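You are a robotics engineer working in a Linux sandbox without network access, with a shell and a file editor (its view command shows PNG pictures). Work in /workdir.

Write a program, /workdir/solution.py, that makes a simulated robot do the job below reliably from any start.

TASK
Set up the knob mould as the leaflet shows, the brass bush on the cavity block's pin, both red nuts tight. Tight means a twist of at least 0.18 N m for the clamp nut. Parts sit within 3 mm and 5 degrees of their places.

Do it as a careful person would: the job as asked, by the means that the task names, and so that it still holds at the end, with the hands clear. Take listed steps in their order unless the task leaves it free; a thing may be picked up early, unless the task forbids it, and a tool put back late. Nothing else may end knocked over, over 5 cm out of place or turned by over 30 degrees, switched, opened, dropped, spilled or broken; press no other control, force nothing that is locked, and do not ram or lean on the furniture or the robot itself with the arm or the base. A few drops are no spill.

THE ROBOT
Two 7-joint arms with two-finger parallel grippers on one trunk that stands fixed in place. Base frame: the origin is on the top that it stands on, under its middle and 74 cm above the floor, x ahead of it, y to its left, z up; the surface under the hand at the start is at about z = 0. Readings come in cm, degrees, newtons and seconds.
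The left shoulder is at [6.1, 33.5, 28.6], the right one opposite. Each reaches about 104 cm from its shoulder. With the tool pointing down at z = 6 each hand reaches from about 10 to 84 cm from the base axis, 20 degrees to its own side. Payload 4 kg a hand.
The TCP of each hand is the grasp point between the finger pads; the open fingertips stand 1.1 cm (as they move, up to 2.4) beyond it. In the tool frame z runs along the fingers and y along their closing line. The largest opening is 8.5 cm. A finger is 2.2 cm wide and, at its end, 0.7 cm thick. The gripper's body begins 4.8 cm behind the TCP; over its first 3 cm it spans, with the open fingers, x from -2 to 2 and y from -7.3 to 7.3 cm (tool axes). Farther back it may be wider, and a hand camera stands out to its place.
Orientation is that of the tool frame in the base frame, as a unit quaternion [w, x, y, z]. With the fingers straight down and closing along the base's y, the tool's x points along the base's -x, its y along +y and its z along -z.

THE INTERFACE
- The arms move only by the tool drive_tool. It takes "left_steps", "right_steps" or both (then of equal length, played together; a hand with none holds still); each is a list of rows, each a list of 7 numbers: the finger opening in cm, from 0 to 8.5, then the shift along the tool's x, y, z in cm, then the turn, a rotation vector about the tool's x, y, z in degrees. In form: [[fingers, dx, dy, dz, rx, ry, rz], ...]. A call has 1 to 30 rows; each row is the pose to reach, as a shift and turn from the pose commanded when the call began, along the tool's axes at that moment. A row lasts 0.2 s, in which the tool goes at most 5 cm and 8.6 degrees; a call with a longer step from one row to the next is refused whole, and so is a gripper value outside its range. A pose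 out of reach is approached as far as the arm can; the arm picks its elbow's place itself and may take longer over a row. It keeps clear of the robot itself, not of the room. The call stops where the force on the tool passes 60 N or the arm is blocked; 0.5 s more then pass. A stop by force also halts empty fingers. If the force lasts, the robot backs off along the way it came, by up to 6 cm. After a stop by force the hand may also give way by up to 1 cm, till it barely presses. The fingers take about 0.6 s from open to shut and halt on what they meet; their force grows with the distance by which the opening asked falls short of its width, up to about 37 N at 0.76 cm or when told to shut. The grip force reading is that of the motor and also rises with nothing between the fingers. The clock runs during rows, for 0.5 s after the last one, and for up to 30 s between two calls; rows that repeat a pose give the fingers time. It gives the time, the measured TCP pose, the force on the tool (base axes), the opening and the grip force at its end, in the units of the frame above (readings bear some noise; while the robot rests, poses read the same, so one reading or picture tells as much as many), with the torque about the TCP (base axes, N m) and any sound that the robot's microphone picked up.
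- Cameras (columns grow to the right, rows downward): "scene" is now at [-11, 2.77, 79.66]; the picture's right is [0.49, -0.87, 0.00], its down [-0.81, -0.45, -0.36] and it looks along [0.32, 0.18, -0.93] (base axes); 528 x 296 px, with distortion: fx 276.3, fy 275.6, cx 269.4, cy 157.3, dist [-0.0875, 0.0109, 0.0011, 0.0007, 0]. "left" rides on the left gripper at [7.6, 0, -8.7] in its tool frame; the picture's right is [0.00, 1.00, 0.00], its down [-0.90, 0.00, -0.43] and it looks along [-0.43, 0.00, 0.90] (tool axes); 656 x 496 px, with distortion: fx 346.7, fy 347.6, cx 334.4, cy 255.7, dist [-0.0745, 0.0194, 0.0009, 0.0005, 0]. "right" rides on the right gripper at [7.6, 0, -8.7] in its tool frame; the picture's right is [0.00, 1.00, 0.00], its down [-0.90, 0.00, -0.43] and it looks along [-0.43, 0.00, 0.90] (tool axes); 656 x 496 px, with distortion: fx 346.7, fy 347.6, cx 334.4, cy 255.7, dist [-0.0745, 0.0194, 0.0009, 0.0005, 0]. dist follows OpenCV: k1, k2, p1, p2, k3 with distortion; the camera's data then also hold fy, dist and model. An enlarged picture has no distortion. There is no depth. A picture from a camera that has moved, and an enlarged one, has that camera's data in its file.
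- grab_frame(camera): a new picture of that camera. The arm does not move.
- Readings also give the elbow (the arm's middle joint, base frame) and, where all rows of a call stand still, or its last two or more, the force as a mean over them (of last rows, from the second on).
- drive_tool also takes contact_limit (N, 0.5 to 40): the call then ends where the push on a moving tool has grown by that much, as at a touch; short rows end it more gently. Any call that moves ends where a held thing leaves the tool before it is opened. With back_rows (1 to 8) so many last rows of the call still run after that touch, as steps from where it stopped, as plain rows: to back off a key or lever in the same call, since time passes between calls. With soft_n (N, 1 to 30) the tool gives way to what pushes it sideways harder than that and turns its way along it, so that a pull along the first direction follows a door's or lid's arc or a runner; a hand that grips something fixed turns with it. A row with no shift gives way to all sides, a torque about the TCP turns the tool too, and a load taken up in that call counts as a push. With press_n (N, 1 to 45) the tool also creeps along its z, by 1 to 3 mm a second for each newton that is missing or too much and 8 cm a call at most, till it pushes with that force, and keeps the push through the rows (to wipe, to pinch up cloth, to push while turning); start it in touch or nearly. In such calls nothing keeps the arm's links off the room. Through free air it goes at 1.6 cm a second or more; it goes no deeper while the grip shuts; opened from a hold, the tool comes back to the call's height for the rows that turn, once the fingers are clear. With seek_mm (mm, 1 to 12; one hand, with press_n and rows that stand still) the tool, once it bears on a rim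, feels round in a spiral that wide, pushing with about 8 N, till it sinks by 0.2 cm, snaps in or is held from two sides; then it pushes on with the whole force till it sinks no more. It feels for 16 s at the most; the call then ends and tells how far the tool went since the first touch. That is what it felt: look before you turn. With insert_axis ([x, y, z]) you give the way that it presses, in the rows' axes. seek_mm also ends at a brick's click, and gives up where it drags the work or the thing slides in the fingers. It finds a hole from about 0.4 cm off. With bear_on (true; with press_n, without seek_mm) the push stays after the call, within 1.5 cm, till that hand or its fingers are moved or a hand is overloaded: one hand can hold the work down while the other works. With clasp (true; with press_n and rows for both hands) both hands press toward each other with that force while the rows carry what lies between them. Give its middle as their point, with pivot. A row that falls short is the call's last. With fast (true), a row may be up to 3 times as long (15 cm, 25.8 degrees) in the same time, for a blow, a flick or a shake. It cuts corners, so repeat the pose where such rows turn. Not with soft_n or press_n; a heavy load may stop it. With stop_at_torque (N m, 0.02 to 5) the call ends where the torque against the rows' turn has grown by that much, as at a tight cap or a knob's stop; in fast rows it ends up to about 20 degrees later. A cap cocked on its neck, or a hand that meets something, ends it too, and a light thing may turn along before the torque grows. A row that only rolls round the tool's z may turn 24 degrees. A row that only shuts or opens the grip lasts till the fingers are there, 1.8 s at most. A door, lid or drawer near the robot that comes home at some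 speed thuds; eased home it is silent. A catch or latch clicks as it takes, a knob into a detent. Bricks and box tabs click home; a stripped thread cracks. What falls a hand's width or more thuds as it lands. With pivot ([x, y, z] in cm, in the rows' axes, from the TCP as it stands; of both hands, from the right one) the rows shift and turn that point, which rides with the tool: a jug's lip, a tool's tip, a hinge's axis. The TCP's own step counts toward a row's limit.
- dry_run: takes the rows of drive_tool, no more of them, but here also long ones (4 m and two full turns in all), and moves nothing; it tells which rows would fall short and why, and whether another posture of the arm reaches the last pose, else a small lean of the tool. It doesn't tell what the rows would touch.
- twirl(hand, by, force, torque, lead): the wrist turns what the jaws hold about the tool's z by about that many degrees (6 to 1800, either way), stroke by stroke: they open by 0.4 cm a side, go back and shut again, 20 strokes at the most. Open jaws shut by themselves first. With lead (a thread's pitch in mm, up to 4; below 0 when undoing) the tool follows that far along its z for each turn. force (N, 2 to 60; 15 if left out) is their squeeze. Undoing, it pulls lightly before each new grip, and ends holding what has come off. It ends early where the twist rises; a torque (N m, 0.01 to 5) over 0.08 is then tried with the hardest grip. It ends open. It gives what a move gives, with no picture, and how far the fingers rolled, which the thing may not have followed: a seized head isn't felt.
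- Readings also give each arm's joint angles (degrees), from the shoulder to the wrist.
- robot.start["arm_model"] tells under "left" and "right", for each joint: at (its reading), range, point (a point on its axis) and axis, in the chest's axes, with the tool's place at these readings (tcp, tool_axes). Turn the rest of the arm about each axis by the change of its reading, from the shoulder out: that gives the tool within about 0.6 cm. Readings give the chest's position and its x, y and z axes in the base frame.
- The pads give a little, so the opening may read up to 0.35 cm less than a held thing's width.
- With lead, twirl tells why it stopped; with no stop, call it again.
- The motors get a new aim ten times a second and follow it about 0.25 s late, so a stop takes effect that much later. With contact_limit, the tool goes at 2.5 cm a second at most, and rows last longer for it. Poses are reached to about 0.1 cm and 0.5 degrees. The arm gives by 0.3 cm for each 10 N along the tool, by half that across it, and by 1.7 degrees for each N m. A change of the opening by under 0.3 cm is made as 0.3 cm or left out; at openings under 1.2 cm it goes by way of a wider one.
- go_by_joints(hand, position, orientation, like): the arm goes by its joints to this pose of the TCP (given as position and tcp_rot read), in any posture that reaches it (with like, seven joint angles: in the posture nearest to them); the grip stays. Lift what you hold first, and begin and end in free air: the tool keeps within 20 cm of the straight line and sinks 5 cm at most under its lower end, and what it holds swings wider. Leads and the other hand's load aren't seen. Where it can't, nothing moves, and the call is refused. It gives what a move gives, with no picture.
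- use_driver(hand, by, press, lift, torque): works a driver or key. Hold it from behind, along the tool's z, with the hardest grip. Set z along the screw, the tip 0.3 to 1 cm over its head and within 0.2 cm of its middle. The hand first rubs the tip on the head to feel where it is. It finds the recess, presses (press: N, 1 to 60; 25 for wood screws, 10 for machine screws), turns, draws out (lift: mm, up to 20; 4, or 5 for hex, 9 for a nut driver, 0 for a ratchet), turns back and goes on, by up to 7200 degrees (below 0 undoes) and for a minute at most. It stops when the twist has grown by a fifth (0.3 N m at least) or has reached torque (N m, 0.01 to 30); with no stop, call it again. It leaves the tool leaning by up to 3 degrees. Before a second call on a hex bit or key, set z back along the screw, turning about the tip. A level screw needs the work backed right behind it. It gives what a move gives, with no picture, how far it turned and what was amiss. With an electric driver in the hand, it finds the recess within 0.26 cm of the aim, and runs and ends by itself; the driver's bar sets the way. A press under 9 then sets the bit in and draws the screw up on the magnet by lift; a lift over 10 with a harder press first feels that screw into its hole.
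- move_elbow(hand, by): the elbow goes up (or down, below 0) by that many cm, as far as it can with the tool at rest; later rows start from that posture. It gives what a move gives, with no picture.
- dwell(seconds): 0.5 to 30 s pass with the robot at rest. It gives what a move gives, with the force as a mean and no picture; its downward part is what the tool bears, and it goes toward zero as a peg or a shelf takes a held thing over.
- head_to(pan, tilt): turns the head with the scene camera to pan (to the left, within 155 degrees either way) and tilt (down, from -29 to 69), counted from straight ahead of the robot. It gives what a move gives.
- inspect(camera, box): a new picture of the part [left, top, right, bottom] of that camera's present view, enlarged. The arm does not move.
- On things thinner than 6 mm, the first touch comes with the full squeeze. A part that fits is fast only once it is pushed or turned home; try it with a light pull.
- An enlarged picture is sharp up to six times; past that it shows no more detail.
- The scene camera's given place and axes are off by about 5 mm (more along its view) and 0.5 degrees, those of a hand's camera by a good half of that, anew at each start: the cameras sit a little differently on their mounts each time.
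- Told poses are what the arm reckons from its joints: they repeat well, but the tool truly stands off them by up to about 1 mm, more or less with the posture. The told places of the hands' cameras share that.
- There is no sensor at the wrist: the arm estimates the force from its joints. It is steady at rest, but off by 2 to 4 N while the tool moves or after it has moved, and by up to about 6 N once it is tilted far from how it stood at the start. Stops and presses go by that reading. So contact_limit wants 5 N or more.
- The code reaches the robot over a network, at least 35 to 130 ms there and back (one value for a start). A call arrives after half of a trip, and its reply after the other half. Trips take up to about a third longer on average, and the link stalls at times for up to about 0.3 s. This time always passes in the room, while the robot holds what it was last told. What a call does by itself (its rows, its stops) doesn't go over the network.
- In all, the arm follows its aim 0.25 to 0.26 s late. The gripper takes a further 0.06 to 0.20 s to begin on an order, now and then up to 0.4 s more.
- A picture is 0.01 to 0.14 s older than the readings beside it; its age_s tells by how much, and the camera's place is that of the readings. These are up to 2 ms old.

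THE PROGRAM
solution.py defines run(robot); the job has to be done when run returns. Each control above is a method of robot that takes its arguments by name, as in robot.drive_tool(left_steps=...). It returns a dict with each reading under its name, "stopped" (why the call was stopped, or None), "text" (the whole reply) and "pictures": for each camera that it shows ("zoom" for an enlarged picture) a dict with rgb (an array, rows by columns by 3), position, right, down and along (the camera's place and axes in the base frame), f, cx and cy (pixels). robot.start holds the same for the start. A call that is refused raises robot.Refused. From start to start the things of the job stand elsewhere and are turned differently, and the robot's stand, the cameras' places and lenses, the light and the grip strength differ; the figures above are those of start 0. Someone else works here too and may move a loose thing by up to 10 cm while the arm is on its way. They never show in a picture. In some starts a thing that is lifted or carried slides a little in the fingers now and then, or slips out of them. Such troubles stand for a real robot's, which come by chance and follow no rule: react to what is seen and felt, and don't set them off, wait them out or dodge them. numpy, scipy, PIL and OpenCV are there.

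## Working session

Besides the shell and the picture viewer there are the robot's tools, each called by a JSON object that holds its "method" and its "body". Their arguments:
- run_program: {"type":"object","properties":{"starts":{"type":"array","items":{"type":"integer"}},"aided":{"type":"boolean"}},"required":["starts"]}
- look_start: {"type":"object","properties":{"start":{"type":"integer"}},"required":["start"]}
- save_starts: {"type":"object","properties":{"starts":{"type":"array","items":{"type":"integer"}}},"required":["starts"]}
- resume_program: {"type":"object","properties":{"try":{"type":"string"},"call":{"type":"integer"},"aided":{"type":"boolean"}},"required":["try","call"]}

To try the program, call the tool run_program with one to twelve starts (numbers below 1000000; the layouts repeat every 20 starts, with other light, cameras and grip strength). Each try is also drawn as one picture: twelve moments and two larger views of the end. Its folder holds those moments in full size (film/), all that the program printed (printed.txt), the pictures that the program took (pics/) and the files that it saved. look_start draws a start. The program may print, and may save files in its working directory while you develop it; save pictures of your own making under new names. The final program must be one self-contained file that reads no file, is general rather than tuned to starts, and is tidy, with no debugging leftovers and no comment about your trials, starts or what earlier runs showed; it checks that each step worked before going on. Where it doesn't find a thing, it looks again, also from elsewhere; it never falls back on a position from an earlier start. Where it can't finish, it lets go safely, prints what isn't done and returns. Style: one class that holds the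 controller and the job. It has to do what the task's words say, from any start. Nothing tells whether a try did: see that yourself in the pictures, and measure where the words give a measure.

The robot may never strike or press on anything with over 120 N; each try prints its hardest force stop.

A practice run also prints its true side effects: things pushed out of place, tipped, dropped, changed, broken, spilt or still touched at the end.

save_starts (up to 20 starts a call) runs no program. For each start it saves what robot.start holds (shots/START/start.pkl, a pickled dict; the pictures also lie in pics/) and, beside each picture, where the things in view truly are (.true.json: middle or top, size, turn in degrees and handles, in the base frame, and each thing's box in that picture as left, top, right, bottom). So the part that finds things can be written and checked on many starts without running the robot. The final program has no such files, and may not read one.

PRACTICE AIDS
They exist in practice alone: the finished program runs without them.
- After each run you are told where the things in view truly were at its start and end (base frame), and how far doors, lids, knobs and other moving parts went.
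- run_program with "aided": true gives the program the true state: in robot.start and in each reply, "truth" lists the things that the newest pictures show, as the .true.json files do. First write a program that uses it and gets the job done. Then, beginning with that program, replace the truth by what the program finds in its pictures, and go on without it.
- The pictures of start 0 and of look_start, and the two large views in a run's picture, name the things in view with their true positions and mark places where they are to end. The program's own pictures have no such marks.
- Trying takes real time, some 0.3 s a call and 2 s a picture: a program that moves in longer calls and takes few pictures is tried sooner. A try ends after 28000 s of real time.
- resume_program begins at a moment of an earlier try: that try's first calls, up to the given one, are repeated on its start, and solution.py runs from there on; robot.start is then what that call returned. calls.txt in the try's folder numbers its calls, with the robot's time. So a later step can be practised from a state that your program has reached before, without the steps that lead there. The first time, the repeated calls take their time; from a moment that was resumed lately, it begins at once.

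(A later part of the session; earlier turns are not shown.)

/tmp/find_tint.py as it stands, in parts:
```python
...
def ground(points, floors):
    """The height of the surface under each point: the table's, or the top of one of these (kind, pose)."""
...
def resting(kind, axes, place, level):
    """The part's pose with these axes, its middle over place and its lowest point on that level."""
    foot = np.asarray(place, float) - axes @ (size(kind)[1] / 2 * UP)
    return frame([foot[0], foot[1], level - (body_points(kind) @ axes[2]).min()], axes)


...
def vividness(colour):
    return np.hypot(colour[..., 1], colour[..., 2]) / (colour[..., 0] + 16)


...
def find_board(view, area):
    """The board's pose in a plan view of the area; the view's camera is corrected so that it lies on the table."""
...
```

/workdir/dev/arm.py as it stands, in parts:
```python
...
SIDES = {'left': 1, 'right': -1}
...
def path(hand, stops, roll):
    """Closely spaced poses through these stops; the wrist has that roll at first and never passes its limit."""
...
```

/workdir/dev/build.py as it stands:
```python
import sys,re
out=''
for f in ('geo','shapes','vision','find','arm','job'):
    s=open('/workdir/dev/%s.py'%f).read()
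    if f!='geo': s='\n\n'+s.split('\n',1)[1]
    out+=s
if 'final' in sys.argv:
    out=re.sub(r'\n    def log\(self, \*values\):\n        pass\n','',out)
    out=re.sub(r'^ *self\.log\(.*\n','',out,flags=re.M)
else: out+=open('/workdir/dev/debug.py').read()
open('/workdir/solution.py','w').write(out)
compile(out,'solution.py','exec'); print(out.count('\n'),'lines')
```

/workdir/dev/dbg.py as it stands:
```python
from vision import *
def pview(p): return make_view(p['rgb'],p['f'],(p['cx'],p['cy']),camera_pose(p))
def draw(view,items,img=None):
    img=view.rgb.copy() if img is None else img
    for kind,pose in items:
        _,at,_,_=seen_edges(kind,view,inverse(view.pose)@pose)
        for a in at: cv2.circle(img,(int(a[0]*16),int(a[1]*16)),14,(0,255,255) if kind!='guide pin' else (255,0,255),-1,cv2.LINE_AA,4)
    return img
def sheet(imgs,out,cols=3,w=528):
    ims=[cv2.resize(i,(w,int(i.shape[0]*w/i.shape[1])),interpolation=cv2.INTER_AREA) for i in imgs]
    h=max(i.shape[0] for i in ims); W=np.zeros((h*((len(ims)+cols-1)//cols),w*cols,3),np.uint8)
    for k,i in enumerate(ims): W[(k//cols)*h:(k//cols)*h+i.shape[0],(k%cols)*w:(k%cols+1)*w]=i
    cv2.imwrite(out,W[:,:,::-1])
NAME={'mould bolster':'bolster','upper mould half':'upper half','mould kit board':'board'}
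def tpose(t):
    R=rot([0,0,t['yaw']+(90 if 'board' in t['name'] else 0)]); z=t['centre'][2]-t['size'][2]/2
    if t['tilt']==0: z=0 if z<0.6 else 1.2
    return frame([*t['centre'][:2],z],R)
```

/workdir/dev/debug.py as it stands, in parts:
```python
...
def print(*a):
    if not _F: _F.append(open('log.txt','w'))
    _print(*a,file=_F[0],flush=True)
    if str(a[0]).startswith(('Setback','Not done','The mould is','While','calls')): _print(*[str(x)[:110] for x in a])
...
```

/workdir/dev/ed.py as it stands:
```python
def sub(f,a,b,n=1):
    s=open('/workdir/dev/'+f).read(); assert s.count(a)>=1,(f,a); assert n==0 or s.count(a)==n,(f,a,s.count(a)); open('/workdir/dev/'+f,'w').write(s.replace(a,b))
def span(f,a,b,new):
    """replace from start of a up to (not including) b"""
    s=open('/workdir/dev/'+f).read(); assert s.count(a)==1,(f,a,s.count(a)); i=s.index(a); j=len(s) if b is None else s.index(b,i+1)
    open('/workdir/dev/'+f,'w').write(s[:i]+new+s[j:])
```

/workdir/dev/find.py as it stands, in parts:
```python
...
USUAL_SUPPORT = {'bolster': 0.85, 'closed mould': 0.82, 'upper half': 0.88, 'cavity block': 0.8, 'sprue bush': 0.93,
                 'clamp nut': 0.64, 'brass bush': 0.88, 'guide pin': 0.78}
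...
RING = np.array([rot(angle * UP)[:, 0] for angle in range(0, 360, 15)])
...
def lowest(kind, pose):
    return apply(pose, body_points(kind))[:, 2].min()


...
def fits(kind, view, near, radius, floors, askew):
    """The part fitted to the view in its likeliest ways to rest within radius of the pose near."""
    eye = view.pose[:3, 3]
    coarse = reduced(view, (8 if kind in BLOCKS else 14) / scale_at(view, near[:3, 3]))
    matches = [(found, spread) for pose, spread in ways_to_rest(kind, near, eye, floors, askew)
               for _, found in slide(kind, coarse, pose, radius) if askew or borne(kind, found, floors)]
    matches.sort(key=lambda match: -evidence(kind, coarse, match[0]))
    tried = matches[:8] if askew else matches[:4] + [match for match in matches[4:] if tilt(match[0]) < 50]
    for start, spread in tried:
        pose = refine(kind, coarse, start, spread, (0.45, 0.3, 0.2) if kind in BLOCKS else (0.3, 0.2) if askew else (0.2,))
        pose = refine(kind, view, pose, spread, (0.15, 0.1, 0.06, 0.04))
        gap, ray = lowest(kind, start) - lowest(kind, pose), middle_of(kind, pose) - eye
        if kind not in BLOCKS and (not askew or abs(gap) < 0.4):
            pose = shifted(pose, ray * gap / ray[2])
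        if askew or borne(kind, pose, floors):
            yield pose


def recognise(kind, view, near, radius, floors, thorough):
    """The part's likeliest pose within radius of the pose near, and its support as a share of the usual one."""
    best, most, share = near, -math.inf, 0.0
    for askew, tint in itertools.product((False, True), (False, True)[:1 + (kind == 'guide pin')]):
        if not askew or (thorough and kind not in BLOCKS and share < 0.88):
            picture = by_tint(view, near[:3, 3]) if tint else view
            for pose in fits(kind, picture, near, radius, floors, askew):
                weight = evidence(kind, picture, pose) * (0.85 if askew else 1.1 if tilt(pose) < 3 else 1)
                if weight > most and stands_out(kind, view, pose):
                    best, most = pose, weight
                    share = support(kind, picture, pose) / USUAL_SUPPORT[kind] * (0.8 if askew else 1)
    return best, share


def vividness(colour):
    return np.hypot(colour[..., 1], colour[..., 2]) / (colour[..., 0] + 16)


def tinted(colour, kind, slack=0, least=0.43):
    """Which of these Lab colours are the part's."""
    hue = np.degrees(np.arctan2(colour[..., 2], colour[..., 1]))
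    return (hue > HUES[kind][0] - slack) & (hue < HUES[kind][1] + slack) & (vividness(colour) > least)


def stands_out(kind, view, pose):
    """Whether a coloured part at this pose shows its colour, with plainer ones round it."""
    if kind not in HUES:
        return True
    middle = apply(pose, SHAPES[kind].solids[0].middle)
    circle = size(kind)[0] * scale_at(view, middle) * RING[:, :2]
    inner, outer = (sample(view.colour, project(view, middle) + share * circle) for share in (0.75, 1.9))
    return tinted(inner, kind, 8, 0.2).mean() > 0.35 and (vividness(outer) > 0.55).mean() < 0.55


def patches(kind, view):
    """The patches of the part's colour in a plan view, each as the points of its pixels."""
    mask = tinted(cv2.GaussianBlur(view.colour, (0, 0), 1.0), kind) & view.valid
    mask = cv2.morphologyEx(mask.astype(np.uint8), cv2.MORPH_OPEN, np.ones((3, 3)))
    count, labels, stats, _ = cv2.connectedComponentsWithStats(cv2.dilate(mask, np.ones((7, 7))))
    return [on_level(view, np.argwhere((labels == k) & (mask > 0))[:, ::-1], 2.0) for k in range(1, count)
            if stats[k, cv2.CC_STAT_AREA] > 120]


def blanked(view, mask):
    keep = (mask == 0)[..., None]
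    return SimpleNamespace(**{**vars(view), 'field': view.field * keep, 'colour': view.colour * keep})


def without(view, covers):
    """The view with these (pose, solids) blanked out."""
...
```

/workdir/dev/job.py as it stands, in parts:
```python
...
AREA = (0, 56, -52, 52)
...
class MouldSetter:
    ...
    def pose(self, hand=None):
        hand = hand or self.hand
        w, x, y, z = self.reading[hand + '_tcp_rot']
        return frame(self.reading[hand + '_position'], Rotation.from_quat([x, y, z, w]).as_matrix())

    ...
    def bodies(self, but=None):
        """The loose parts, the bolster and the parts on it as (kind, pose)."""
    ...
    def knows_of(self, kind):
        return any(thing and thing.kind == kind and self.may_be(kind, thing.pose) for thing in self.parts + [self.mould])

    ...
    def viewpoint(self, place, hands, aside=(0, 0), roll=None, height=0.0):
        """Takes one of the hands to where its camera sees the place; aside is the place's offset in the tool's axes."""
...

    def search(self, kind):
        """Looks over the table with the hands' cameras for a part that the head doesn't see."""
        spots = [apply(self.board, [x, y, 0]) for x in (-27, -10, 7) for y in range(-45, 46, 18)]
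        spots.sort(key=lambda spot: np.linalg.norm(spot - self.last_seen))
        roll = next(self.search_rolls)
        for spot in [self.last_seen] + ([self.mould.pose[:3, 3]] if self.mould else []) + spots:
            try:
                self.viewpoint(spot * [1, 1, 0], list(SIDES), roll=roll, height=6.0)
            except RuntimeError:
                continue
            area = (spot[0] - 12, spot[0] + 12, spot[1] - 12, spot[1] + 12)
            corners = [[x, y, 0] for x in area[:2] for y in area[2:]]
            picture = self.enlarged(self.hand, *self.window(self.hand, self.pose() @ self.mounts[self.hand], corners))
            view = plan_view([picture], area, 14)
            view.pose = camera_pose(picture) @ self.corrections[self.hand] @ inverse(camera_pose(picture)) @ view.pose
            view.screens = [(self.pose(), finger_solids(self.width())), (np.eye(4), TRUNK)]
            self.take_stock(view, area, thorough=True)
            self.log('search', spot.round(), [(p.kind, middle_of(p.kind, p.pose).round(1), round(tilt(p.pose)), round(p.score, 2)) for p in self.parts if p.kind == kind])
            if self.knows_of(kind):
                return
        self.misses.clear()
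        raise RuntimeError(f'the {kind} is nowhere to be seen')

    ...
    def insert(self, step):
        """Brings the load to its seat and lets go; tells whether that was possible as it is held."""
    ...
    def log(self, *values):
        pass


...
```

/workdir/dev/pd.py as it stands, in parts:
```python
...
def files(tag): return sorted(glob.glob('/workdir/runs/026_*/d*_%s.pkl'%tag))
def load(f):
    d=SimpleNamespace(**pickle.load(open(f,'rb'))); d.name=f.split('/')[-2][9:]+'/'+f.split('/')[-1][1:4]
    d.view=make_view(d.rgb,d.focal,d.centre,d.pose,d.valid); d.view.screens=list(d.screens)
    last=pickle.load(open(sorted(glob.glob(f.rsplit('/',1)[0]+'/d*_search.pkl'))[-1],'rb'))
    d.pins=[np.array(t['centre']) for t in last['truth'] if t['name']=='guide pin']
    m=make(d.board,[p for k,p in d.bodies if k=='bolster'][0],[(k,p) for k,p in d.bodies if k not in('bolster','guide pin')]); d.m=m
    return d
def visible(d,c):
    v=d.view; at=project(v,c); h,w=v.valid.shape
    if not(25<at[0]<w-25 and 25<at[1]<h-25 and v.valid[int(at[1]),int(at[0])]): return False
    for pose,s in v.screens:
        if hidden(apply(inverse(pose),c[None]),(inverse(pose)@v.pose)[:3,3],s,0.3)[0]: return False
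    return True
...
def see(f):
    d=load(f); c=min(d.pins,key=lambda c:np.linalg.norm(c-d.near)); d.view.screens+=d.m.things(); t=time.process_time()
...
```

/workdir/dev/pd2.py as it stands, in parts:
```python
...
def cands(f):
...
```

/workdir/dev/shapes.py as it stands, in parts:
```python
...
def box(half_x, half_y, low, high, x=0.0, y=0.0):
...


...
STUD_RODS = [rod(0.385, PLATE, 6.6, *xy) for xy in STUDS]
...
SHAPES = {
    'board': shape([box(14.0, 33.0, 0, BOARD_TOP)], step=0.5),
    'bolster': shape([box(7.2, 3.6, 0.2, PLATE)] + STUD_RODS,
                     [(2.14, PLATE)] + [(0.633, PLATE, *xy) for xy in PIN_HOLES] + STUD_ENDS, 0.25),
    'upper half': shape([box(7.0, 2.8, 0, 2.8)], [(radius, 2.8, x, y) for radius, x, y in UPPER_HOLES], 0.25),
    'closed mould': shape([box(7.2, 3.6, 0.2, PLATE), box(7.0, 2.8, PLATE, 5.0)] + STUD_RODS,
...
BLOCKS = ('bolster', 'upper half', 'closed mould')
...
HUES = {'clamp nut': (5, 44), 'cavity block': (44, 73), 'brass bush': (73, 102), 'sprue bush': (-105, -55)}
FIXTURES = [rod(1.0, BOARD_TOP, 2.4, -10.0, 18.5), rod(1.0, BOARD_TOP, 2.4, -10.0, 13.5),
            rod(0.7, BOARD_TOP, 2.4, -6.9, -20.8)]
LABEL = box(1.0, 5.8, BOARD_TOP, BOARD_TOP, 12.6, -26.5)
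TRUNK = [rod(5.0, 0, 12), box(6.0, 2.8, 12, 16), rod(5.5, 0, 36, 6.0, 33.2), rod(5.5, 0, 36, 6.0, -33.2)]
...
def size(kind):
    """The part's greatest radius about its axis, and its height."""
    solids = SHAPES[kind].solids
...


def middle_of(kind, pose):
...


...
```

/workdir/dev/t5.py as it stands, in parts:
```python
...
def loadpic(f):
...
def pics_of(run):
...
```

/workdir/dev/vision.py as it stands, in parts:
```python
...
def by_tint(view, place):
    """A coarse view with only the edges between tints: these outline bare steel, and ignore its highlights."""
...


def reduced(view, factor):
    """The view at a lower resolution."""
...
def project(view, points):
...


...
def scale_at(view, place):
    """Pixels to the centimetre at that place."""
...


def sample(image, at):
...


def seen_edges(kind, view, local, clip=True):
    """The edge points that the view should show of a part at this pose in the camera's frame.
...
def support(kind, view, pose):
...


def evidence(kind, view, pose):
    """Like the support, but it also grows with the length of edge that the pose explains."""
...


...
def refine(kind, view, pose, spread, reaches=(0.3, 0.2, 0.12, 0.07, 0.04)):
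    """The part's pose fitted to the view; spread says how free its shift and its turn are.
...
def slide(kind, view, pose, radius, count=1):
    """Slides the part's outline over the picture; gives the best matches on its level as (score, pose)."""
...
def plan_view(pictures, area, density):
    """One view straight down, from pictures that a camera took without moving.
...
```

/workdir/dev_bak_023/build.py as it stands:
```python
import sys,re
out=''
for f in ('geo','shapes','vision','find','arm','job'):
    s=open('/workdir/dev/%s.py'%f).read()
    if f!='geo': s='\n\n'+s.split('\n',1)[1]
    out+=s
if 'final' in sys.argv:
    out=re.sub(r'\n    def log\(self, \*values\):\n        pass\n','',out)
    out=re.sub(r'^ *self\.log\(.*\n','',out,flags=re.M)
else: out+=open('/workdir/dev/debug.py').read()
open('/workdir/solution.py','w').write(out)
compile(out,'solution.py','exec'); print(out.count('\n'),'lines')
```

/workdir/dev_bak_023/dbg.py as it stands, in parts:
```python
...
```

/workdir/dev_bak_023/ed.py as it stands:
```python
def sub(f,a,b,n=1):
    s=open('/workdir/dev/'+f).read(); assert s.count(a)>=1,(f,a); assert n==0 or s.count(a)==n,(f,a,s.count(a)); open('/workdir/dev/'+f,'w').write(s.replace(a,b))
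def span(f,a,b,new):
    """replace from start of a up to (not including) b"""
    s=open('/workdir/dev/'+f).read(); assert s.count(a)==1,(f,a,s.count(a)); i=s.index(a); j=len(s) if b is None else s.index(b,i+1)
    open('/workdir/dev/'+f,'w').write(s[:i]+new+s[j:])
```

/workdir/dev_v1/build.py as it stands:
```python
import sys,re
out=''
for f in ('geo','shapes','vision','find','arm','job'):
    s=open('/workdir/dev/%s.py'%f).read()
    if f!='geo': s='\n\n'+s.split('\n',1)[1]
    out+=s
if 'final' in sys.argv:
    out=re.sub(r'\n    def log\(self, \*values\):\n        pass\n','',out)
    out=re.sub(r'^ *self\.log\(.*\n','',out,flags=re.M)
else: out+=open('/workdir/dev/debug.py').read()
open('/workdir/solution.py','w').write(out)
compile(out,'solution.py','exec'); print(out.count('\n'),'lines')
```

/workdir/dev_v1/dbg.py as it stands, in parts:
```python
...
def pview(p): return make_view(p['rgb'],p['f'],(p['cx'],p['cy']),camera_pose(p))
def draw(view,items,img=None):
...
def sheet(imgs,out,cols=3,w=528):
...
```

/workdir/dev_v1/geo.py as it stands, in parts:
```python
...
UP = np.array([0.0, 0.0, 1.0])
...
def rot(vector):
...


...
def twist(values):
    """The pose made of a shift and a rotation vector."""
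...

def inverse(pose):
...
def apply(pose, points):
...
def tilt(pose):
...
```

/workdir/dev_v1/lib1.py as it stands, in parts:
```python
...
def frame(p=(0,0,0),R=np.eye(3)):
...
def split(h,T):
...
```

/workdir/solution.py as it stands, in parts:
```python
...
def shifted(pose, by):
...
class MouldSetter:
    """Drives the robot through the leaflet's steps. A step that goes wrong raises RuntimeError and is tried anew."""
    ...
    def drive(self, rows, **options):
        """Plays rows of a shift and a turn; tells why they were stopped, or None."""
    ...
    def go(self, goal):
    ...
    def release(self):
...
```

View /workdir/m0.png

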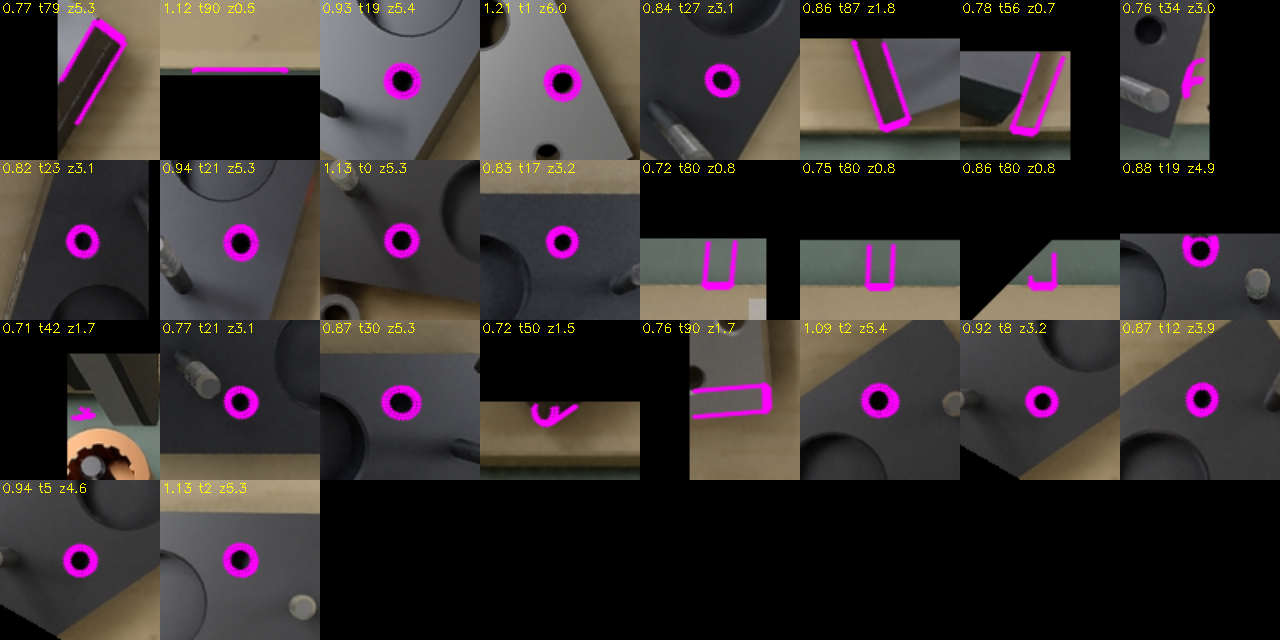

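```bash
cd /workdir/dev && cat > pd4.py <<'EOF'
from pd import *
from t5 import loadpic,pics_of,pview
import re
def feats(view,pose):
    axis=project(view,apply(pose,np.outer(np.linspace(.4,3.6,16),UP))); sc=scale_at(view,middle_of('guide pin',pose))
    way=axis[-1]-axis[0]; n=np.array([-way[1],way[0]])/np.linalg.norm(way)*sc
    L,core,Rr=(np.mean([sample(view.colour,axis+(o+e)*n) for e in (-.15,0,.15)],0) for o in (-.9,0,.9))
    tint=[np.median(np.linalg.norm((s-core)[:,1:],axis=1)) for s in (L,Rr)]
    both=[np.median(np.linalg.norm((s-core)*[.3,1,1],axis=1)) for s in (L,Rr)]
    sides=np.linalg.norm(np.median(L-Rr,0)*[.3,1,1])
    return [min(tint),min(both),np.median(vividness(core)),np.percentile(core[:,0],80),np.percentile(core[:,0],80)/np.median(np.r_[L[:,0],Rr[:,0]]+1e-3),seen_edges('guide pin',view,inverse(view.pose)@pose)[3],np.median(vividness(core))/max(min(np.median(vividness(L)),np.median(vividness(Rr))),1e-3)]
def truepose(d,c):
    v=reduced(d.view,14/scale_at(d.view,c)); tv=by_tint(v,c)
    p=max((resting('guide pin',rot(a*UP)@rot([0,90,0]),c+[dx,dy,0],c[2]-.5) for a in range(0,180,5) for dx,dy in ([(0,0)] if d.tag!='survey' else itertools.product((-.3,0,.3),repeat=2))),key=lambda p:support('guide pin',v,p)+support('guide pin',tv,p))
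    return refine('guide pin',tv,p,[1,1,.002,1,1,8],(.2,.1)),v,tv
G=collections.defaultdict(list); S=collections.defaultdict(list)
for tag in ('survey','search','see'):
    for f in files(tag):
        d=load(f)
        for c in d.pins:
            if visible(d,c):
                p,v,tv=truepose(d,c); k='%s lying %s'%(tag,'table' if c[2]<1 else 'wood'); G[k].append(feats(d.view,p)); S[k].append((support('guide pin',v,p),support('guide pin',tv,p)))
for f,got in pickle.load(open('/tmp/cands.pkl','rb')):
    d=load(f)
    for p,s in got:
        if s>.55 and min(np.linalg.norm(middle_of('guide pin',p)-q) for q in d.pins)>2.5: G['false'].append(feats(d.view,p)+[s])
for run in sorted(glob.glob('/workdir/runs/025_*'))+sorted(glob.glob('/workdir/runs/023_*')):
    if 'start64' in run: continue
    P=pics_of(run.split('/')[-1]); log=open(run+'/log.txt').read(); C={}
    for l in log.split('\n'):
        m=re.match(r'  #(\d+) t\d+ (\w) cal True \[(.*)\]',l)
        if m: C[m[2]]=twist(np.array(m[3].split(),float))
        m=re.match(r'  #(\d+) t\d+ (\w) see guide pin (\S+) at \[(.*?)\] tilt (\S+)',l)
        if m and float(m[3])>.64 and float(m[5])<3 and m[2] in C:
            v=pview(loadpic(P[int(m[1])])); v.pose=v.pose@C[m[2]]; G['see upright'].append(feats(v,frame(np.array(m[4].split(),float)-2*UP)))
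    m=re.search(r'  #(\d+) survey (.*)',log); n=int(m[1]); view=plan_view([loadpic(P[k]) for k in range(n-8,n+1)],AREA,14); b=find_board(view,AREA)
    for x,y in re.findall(r'gu\[(\S+), (\S+)\]',m[2]):
        c=np.array([float(x),float(y),0]); c[2]=ground(c,[('board',b)]); G['survey upright'].append(feats(view,refine('guide pin',view,frame(c),[1,1,.002,1,1,8],(.15,.1))))
pickle.dump(dict(G),open('/tmp/G.pkl','wb'))
np.set_printoptions(precision=2,suppress=True,linewidth=170)
print('tint both vivid L80 Lratio share vivratio')
for k,v in G.items():
    v=np.array(v); print(k,len(v),np.percentile(S[k],[0,50],axis=0).ravel() if k in S else '')
    for q in (0,10,50,90,100): print('   ',q,np.percentile(v,q,axis=0))
EOF
time python3 pd4.py
```

```text
tint both vivid L80 Lratio share vivratio
survey lying wood 8 [0.38 0.37 0.59 0.53]
    0 [11.16 11.37  0.01 39.94  0.79  1.    0.03]
    10 [11.89 12.11  0.01 40.74  0.83  1.    0.04]
    50 [14.62 14.69  0.02 48.38  0.96  1.    0.11]
    90 [17.06 17.56  0.11 65.77  1.16  1.    0.37]
    100 [18.66 18.92  0.12 65.98  1.18  1.    0.44]
survey lying table 7 [0.36 0.35 0.48 0.47]
    0 [ 6.58  6.84  0.01 46.25  0.97  1.    0.05]
    10 [ 6.65  7.31  0.01 47.85  0.98  1.    0.05]
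    50 [ 7.44  8.31  0.04 55.43  1.26  1.    0.3 ]
    90 [ 8.38  9.8   0.07 62.09  1.43  1.    0.47]
    100 [ 8.66 11.03  0.09 69.01  1.57  1.    0.59]
search lying wood 27 [0.46 0.49 0.57 0.64]
    0 [13.88 13.9   0.   37.49  0.72  1.    0.02]
    10 [14.72 14.77  0.01 39.84  0.79  1.    0.03]
    50 [16.08 16.2   0.02 49.01  0.93  1.    0.09]
    90 [18.12 18.37  0.06 58.1   1.11  1.    0.21]
    100 [19.74 19.89  0.07 74.53  1.23  1.    0.25]
search lying table 24 [0.45 0.43 0.52 0.57]
    0 [ 6.15  6.2   0.   28.53  0.8   0.98  0.02]
    10 [ 6.6   7.33  0.01 39.89  0.96  1.    0.05]
    50 [ 7.88  8.67  0.01 51.37  1.16  1.    0.1 ]
    90 [ 8.8   9.74  0.05 65.22  1.42  1.    0.32]
    100 [ 9.17 10.85  0.08 65.93  1.45  1.    0.52]
see lying wood 24 [0.53 0.5  0.62 0.66]
    0 [13.52 13.78  0.   35.52  0.67  1.    0.02]
    10 [13.9  14.17  0.01 40.21  0.75  1.    0.03]
    50 [16.25 16.48  0.03 45.97  0.88  1.    0.14]
    90 [17.92 18.13  0.07 57.85  1.1   1.    0.25]
    100 [19.47 20.    0.08 70.8   1.21  1.    0.26]
see lying table 24 [0.47 0.41 0.55 0.56]
    0 [ 1.44  2.05  0.   36.14  0.84  1.    0.04]
    10 [ 3.3   4.76  0.01 41.76  0.97  1.    0.04]
    50 [ 7.5   8.17  0.02 55.86  1.21  1.    0.18]
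    90 [ 9.12  9.24  0.04 64.    1.41  1.    1.29]
    100 [10.41 11.31  0.07 73.84  1.57  1.    2.45]
false 103 
    0 [0.   0.   0.   0.   0.   0.21 0.   0.55]
    10 [0.3  0.41 0.01 1.57 0.06 0.53 0.26 0.57]
    50 [ 1.19  5.66  0.08 27.35  0.83  1.    1.12  0.63]
    90 [ 7.41 13.02  0.29 53.42  1.64  1.   16.17  0.87]
    100 [   16.08    20.1      0.39    71.66 41429.2      1.     317.37     1.21]
see upright 88 
    0 [ 0.62  0.77  0.08 34.41  0.67  1.    0.45]
    10 [ 1.42  3.4   0.1  36.5   0.73  1.    0.74]
    50 [ 3.13  4.68  0.14 44.82  0.85  1.    0.98]
    90 [ 8.11  9.45  0.22 52.13  0.97  1.    1.23]
    100 [10.03 11.24  0.28 60.87  1.18  1.    2.24]
survey upright 46 
    0 [ 0.83  2.36  0.11 35.72  0.65  0.59  0.52]
    10 [ 1.18  3.56  0.12 39.5   0.77  1.    0.64]
    50 [ 2.45  5.08  0.15 46.6   0.88  1.    1.05]
    90 [10.23 11.82  0.25 55.76  1.11  1.    1.19]
    100 [14.75 15.91  0.34 72.05  2.27  1.    1.32]
real	0m45.051s
user	0m41.715s
sys	0m1.039s
```

```bash
cd /workdir && python3 - <<'EOF'
import sys; sys.path.insert(0,'dev')
from ed import *
span('find.py',"def recognise(","def vividness(",'''def recognise(kind, view, near, radius, floors, thorough):
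    """The part's likeliest pose within radius of the pose near, and its support as a share of the usual one."""
    best, most, share = near, -math.inf, 0.0
    pictures = [view, by_tint(view, near[:3, 3])] if kind == 'guide pin' else [view]
    for askew, picture in itertools.product((False, True), pictures):
        if not askew or (thorough and kind not in BLOCKS and share < 0.88):
            for pose in fits(kind, picture, near, radius, floors, askew):
                credit = colour_credit(kind, view, pose)
                weight = credit * evidence(kind, picture, pose) * (0.85 if askew else 1.1 if tilt(pose) < 3 else 1)
                if credit and weight > most:
                    best, most = pose, weight
                    share = credit * support(kind, picture, pose) / USUAL_SUPPORT[kind] * (0.8 if askew else 1)
    return best, share


''')
span('find.py',"def stands_out(","def patches(",'''def steel_credit(view, pose):
    """Like colour_credit, for a guide pin. Standing, it mirrors the ground; lying, it is grey and its edges are faint."""
    axis = project(view, apply(pose, np.outer(np.linspace(0.4, 3.6, 16), UP)))
    across = (axis[-1] - axis[0])[::-1] * [-1, 1] + 1e-6
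    across *= scale_at(view, middle_of('guide pin', pose)) / np.linalg.norm(across)
    core, *sides = (np.mean([sample(view.colour, axis + (offset + near) * across) for near in (-0.15, 0, 0.15)], 0)
                    for offset in (0, -0.9, 0.9))
    dark = np.percentile(core[:, 0], 80) < max(0.5 * np.median(np.array(sides)[..., 0]), 18)
    if dark or seen_edges('guide pin', view, inverse(view.pose) @ pose)[3] < 0.45:
        return 0.0
    if tilt(pose) < 20:
        return 1.0
    tint, shade = (np.median(np.linalg.norm((sides - core) * [weight, 1, 1], axis=2), axis=1).min() for weight in (0, 0.3))
    return 0.0 if np.median(vividness(core)) > 0.14 or shade < 2 else 1.4 if tint > 4.5 else 1.0


def colour_credit(kind, view, pose):
    """How much the colours on and round a part at this pose add to its edges' support: 0 if they speak against it."""
    if kind not in HUES:
        return steel_credit(view, pose) if kind == 'guide pin' else 1.0
    middle = apply(pose, SHAPES[kind].solids[0].middle)
    circle = size(kind)[0] * scale_at(view, middle) * RING[:, :2]
    inner, outer = (sample(view.colour, project(view, middle) + share * circle) for share in (0.75, 1.9))
    return float(tinted(inner, kind, 8, 0.2).mean() > 0.35 and (vividness(outer) > 0.55).mean() < 0.55)


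''')
sub('find.py',"if kind not in BLOCKS and (not askew or abs(gap) < 0.4):","if kind not in BLOCKS and (not askew or abs(gap) < 0.4 or lowest(kind, pose) < 0):")
EOF
grep -n stands_out dev/*.py; cd dev; cat > pd5.py <<'EOF'
from pd import *
import find
def ranks(f):
    d=load(f); m=d.m; view=d.view; thorough=d.tag=='search'
    covers=[(m.board,FIXTURES+[LABEL,box(20,60,0,0,36.3)]),(np.eye(4),TRUNK)]+[(pose,STUD_RODS if thorough and kind=='bolster' else SHAPES[kind].solids) for kind,pose in m.bodies() if not(thorough and kind=='upper half')]
    free=without(view,covers); kind='guide pin'; area=d.area
    v=blanked(free,cv2.dilate((vividness(free.colour)>0.5).astype(np.uint8),np.ones((7,7)))); out=[]
    for pic in (v,by_tint(v,np.array([area[0]+area[1],area[2]+area[3],0])/2)):
        found=[]
        for x,y in itertools.product(np.arange(area[0]+4,area[1],8),np.arange(area[2]+4,area[3],8)):
            for angle in range(0,180,10): found+=slide(kind,pic,resting(kind,rot(angle*UP)@rot([0,90,0]),[x,y,0],0.6),4.2)
        for use in (0,1):
            ch=[]
            for s,p in sorted(found,key=lambda m:-m[0])[:150]:
                if len(ch)<20 and all(np.linalg.norm(middle_of(kind,p)-middle_of(kind,o))>2 for o in ch) and (not use or steel_credit(free,p)): ch.append(p)
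            out.append([next((i for i,p in enumerate(ch) if np.linalg.norm((middle_of(kind,p)-c)[:2])<1.2),99) for c in d.pins if visible(d,c)])
    return out
if __name__=='__main__':
  with mp.Pool(2) as P:
    for tag in ('survey','search'):
        R=P.map(ranks,files(tag))
        for k,n in enumerate(('full','full+credit','tint','tint+credit')): print(tag,n,[x for r in R for x in r[k]])
EOF
time python3 pd5.py; time python3 pd.py see
```

```text
survey full [1, 0, 1, 0, 1, 0, 1, 0, 0, 0, 1, 1, 0, 1, 0]
survey full+credit [1, 0, 1, 0, 1, 0, 1, 0, 0, 0, 1, 1, 0, 1, 0]
survey tint [0, 1, 0, 1, 1, 0, 1, 0, 0, 0, 1, 1, 0, 1, 0]
survey tint+credit [0, 1, 0, 1, 1, 0, 1, 0, 0, 0, 1, 1, 0, 0, 1]
search full [0, 0, 0, 0, 0, 0, 0, 0, 1, 0, 1, 0, 0, 0, 0, 0, 0, 0, 0, 0, 0, 0, 0, 0, 0, 0, 0, 0, 0, 0, 0, 1, 0, 0, 0, 0, 0, 0, 0, 0, 0, 0, 0, 0, 0, 0, 0, 2, 1, 0, 0]
search full+credit [0, 0, 0, 0, 0, 0, 0, 0, 0, 0, 0, 0, 0, 0, 0, 0, 0, 0, 0, 0, 0, 0, 0, 0, 0, 0, 0, 0, 0, 0, 0, 0, 0, 0, 0, 0, 0, 0, 0, 0, 0, 0, 0, 0, 0, 0, 0, 0, 0, 0, 0]
search tint [0, 0, 0, 0, 0, 0, 0, 0, 1, 0, 0, 0, 0, 0, 0, 0, 0, 0, 0, 0, 0, 0, 0, 0, 0, 0, 0, 0, 0, 0, 0, 0, 0, 0, 0, 0, 0, 0, 0, 0, 0, 0, 0, 0, 0, 0, 0, 0, 0, 0, 0]
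search tint+credit [0, 0, 0, 0, 0, 0, 0, 0, 0, 0, 0, 0, 0, 0, 0, 0, 0, 0, 0, 0, 0, 0, 0, 0, 0, 0, 0, 0, 0, 0, 0, 0, 0, 0, 0, 0, 0, 0, 0, 0, 0, 0, 0, 0, 0, 0, 0, 0, 0, 0, 0]
see good 43 of 48 scores [0.88 0.97 1.18] err [0.11 0.17] t 0.3
  bad [('5/115', 0.59, 0.15, 89, 0.5), ('5/121', 0.53, 2.16, 66, 0.5), ('5/134', 1.24, 0.27, 90, 1.7), ('5/140', 1.21, 0.26, 90, 1.7), ('8/123', 1.13, 0.34, 90, 0.5)]
real	1m37.859s
user	3m10.774s
sys	0m0.767s

real	0m10.450s
user	0m18.349s
sys	0m0.525s
```

```bash
cd /workdir/dev && cat > pd6.py <<'EOF'
from pd import *
ims=[]
for n in sys.argv[1:]:
    a,b=n.split('/'); f=glob.glob('/workdir/runs/026_start%s/d%s_*.pkl'%(a,b))[0]; d=load(f)
    r=see(f); c=min(d.pins,key=lambda c:np.linalg.norm(c-d.near)); print(n,r[1:4],(middle_of('guide pin',r[5])-c).round(2),r[5][:3,2].round(2))
    im=draw(d.view,[('guide pin',r[5])]); cv2.circle(im,tuple(project(d.view,c).astype(int).tolist()),4,(255,0,0),-1); ims.append(im)
sheet(ims,'/workdir/m0.png',3,420)
EOF
python3 pd6.py 5/115 5/121 5/134 5/140 8/123 11/138; (time python3 pd.py survey search) 2>&1 | cut -c1-1500
```

```text
5/115 (0.59, 0.15, 89) [ 0.14 -0.03  0.04] [0.08 1.   0.02]
5/121 (0.53, 2.16, 66) [ 1.49 -0.25  1.54] [ 0.33 -0.85  0.4 ]
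5/134 (1.24, 0.27, 90) [ 0.27 -0.04  0.  ] [-0.48  0.88 -0.  ]
5/140 (1.21, 0.26, 90) [ 0.26 -0.02  0.  ] [-0.48  0.88  0.  ]
8/123 (1.13, 0.34, 90) [-0.34  0.04  0.  ] [0.53 0.85 0.  ]
11/138 (1.02, 0.15, 90) [-0.06 -0.13  0.  ] [0.94 0.35 0.  ]
survey visible 15 found 14 [0.79 0.86 1.  ] t 9.5
  missed [('3/106', [[4.3, 19.5, 0.5]])]
  false []
search visible 51 found 51 [0.73 0.97 1.09] t 9.5
  missed [('2/168', [[18.8, 4.5, 0.5]])]
  false [('11/154', 0.77, 11.23, 90.0), ('11/160', 0.71, 11.08, 87.0), ('12/149', 0.91, 7.85, 90.0), ('2/130', 0.68, 11.25, 78.0), ('2/161', 0.69, 9.31, 2.0), ('2/168', 0.74, 1.81, 39.0), ('2/168', 0.67, 19.5, 17.0), ('2/171', 0.65, 17.33, 90.0), ('3/118', 0.66, 11.51, 1.0), ('6/115', 0.68, 8.26, 1.0), ('6/128', 0.69, 12.26, 90.0), ('6/147', 0.68, 2.39, 0.0), ('7/148', 0.67, 9.6, 18.0), ('7/167', 0.79, 12.32, 22.0), ('7/179', 0.65, 13.76, 41.0), ('7/186', 0.91, 1.65, 76.0), ('8/114', 0.64, 10.58, 0.0)]

real	6m42.738s
user	12m38.935s
sys	0m0.993s
```

View /workdir/m0.png

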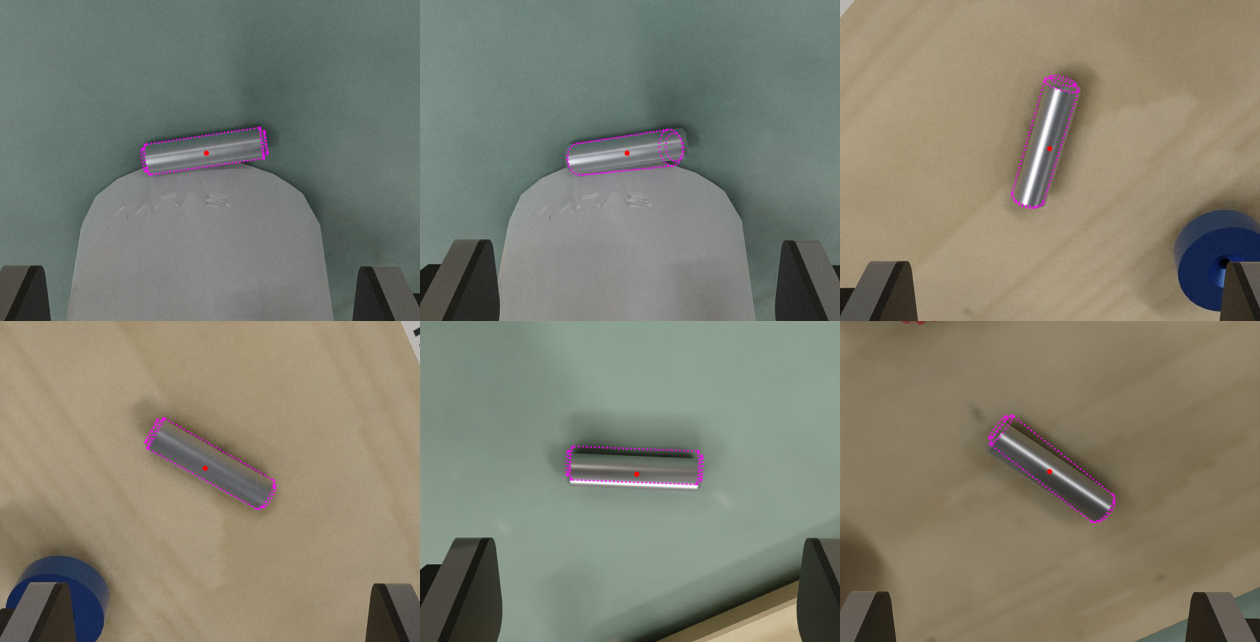

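```bash
cd /workdir && python3 - <<'EOF'
import sys; sys.path.insert(0,'dev')
from ed import *
sub('find.py',"""    tint, shade = (np.median(np.linalg.norm((sides - core) * [weight, 1, 1], axis=2), axis=1).min() for weight in (0, 0.3))
    return 0.0 if np.median(vividness(core)) > 0.14 or shade < 2 else 1.4 if tint > 4.5 else 1.0
""","""    tint, shade = (np.median(np.linalg.norm((sides - core) * [weight, 1, 1], axis=2), axis=1) for weight in (0, 0.3))
    return 0.0 if np.median(vividness(core)) > 0.14 or shade.min() < 2 else 1 + 0.2 * (tint > 4.5).sum()
""")
sub('job.py',"""            if self.knows_of(kind):
                return
        self.misses.clear()
""","""            self.parts = [part for part in self.parts if part.kind != kind or self.is_there(part)]
            if self.knows_of(kind):
                return
        self.misses.clear()
""")
sub('job.py',"""    def search(self, kind):
""","""    def is_there(self, part):
        \"\"\"Whether a closer look bears out the part.\"\"\"
        try:
            self.viewpoint(middle_of(part.kind, part.pose), list(SIDES))
            self.see(part)
        except RuntimeError:
            return False
        return True

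    def search(self, kind):
""")
EOF
python3 - <<'EOF'
import glob,re
for f in sorted(glob.glob('/workdir/runs/0[12]*/log.txt')):
    L=open(f).read().split('\n')
    for i,l in enumerate(L):
        if 'has slipped' in l:
            prev=[x for x in L[max(0,i-8):i] if re.match(r'  #\d+ t',x)]
            th=[x for x in L[max(0,i-3):i] if 'stopped' in x or 'heard' in x]
            print(f.split('/')[-2],l[13:-30],'|',' '.join(prev[-1].split()[:5]) if prev else '','|',[t.strip()[:45] for t in th][-1:])
EOF
```

```text
018_start19  | #270 t287 l see bolster | ['Setback: the left arm was stopped: stopped in']
019_start0 guide pin | #50 t73 r load guide | ['#52 heard: thud']
019_start0 upper half | #372 t435 l grip upper | ['#373 stopped: stopped in row 3 (left hand): t']
019_start14 guide pin | #122 t174 r grip guide | ['#123 stopped: stopped in row 3 (right hand): ']
019_start4 guide pin | #66 t92 r load guide | ['#68 stopped: stopped in row 6 (right hand): t']
019_start4 upper half | #317 t384 l grip upper | ['#318 stopped: stopped in row 3 (left hand): t']
021_start18 bolster | #64 t93 r grip bolster | ['#65 stopped: stopped in row 3 (right hand): t']
021_start18 bolster | #117 t165 l grip bolster | ['#118 stopped: stopped in row 3 (left hand): t']
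021_start30 clamp nut | #316 t392 r load clamp | ['#318 stopped: stopped in row 8 (right hand): ']
022_start30 cavity block | #166 t225 l grip cavity | ['#167 stopped: stopped in row 3 (left hand): t']
022_start43 cavity block | #130 t160 l load cavity | ['#132 stopped: stopped in row 4 (left hand): t']
022_start43 upper half | #236 t268 r grip upper | ['#237 stopped: stopped in row 3 (right hand): ']
022_start43 sprue bush | #315 t354 l grip sprue | ['#316 stopped: stopped in row 3 (left hand): t']
023_start49 sprue bush | #263 t298 r grip sprue | ['#264 stopped: stopped in row 3 (right hand): ']
023_start52 brass bush | #196 t232 l load brass | ['#198 stopped: stopped in row 6 (left hand): t']
023_start53 upper half | #216 t257 r grip upper | ['#217 stopped: stopped in row 3 (right hand): ']
023_start55 cavity block | #128 t158 l grip cavity | ['#129 stopped: stopped in row 3 (left hand): t']
023_start55 upper half | #226 t251 l grip upper | ['#227 stopped: stopped in row 3 (left hand): t']
023_start55 upper half | #267 t291 l grip upper | ['#268 stopped: stopped in row 3 (left hand): t']
023_start55 upper half | #309 t330 l grip upper | ['#310 stopped: stopped in row 3 (left hand): t']
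025_start63 brass bush | #158 t180 l load brass | ['#160 stopped: stopped in row 7 (left hand): t']
025_start64 guide pin | #62 t87 r grip guide | ['#64 heard: thud']
```

```bash
cd /workdir && cat > dev/exp_chaos.py <<'EOF'

_ins=MouldSetter.insert; _done=set(); _rng=[]
def _insert(self,step):
    if not _rng: _rng.append(np.random.default_rng(int(abs(self.mould.pose[0,3]*1e5))))
    rng=_rng[0]
    if id(step) not in _done:
        _done.add(id(step))
        if rng.random()<CHANCE.get(step.kind,0.7):
            share=0 if rng.random()<0.3 else rng.uniform(0.3,1.0)
            here=self.pose(); goal=shifted(here,share*((self.mould.pose@step.seat)[:3,3]-here[:3,3])*[1,1,0])@frame(axes=rot([*rng.uniform(-8,8,2),0]))
            try: self.go(goal)
            except RuntimeError: pass
            kind,self.last_seen=self.load.kind,self.pose()[:3,3]
            print('  #%d CHAOS drop'%self.robot.n,kind,round(share,2),self.last_seen.round(1)); self.release(); self.drive([np.zeros(6)]*3)
            raise RuntimeError('CHAOS '+kind)
    return _ins(self,step)
MouldSetter.insert=_insert
CHANCE={'guide pin':0.8,'upper half':0.5}
EOF
python3 dev/build.py; cat dev/exp_chaos.py >> solution.py; cat dev/sumr.py
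```

```text
1731 lines
import sys,glob,re
# compact view of the unusual lines of a batch
for d in sorted(glob.glob('/workdir/runs/%s*'%sys.argv[1])):
    print('==',d.split('/')[-1]); n=0
    for l in open(d+'/log.txt'):
        l=l.rstrip(); keep=False
        if re.search(r'Setback|Not done|While|stopped: (?!the twist)| seek (?!sprue)| search |heard|sound|dry:',l) and ' twirl ' not in l and 'sank and' not in l: keep=True
        m=re.search(r' load .* (\d\.\d\d) d \[(.*?)\] ([\d.]+)deg',l)
        if m and (float(m[1])<.35 or max(abs(float(x)) for x in m[2].split())>.25 or float(m[3])>5) and not ('sprue' in l and float(m[2].split()[2])<0): keep=True
        m=re.search(r' see (.*?) (-?\d\.\d\d) at .*? tilt ([\d.]+)',l)
        if m and (float(m[2])<.8 or (float(m[3])>3 and m[1]!='bolster')): keep=True
        m=re.search(r' in (.*?) (-?[\d.]+) \[',l)
        if m and float(m[2])>{'clamp nut':.95,'sprue bush':.65}.get(m[1],.3): keep=True
        m=re.search(r' seat (.*?) (-?\d\.\d\d) local \[(.*?)\]',l)
        if m and (.28<float(m[2])<.6 or (float(m[2])>.28 and float(m[3].split()[2])>.14 and m[1] not in('clamp nut','sprue bush'))): keep=True
        m=re.search(r' cal (\w+) .*\] ([\d.]+)',l)
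        if m and (float(m[2])>.025): keep=True
        m=re.search(r' grip (.*) [\d.]+ (\d+)$',l)
        if m and int(m[2])>(3 if m[1]!='bolster' else 16): keep=True
        if keep:
            n+=1
            if n<=int(sys.argv[2] if len(sys.argv)>2 else 25): print(re.sub(r' +',' ',l)[:135])
```

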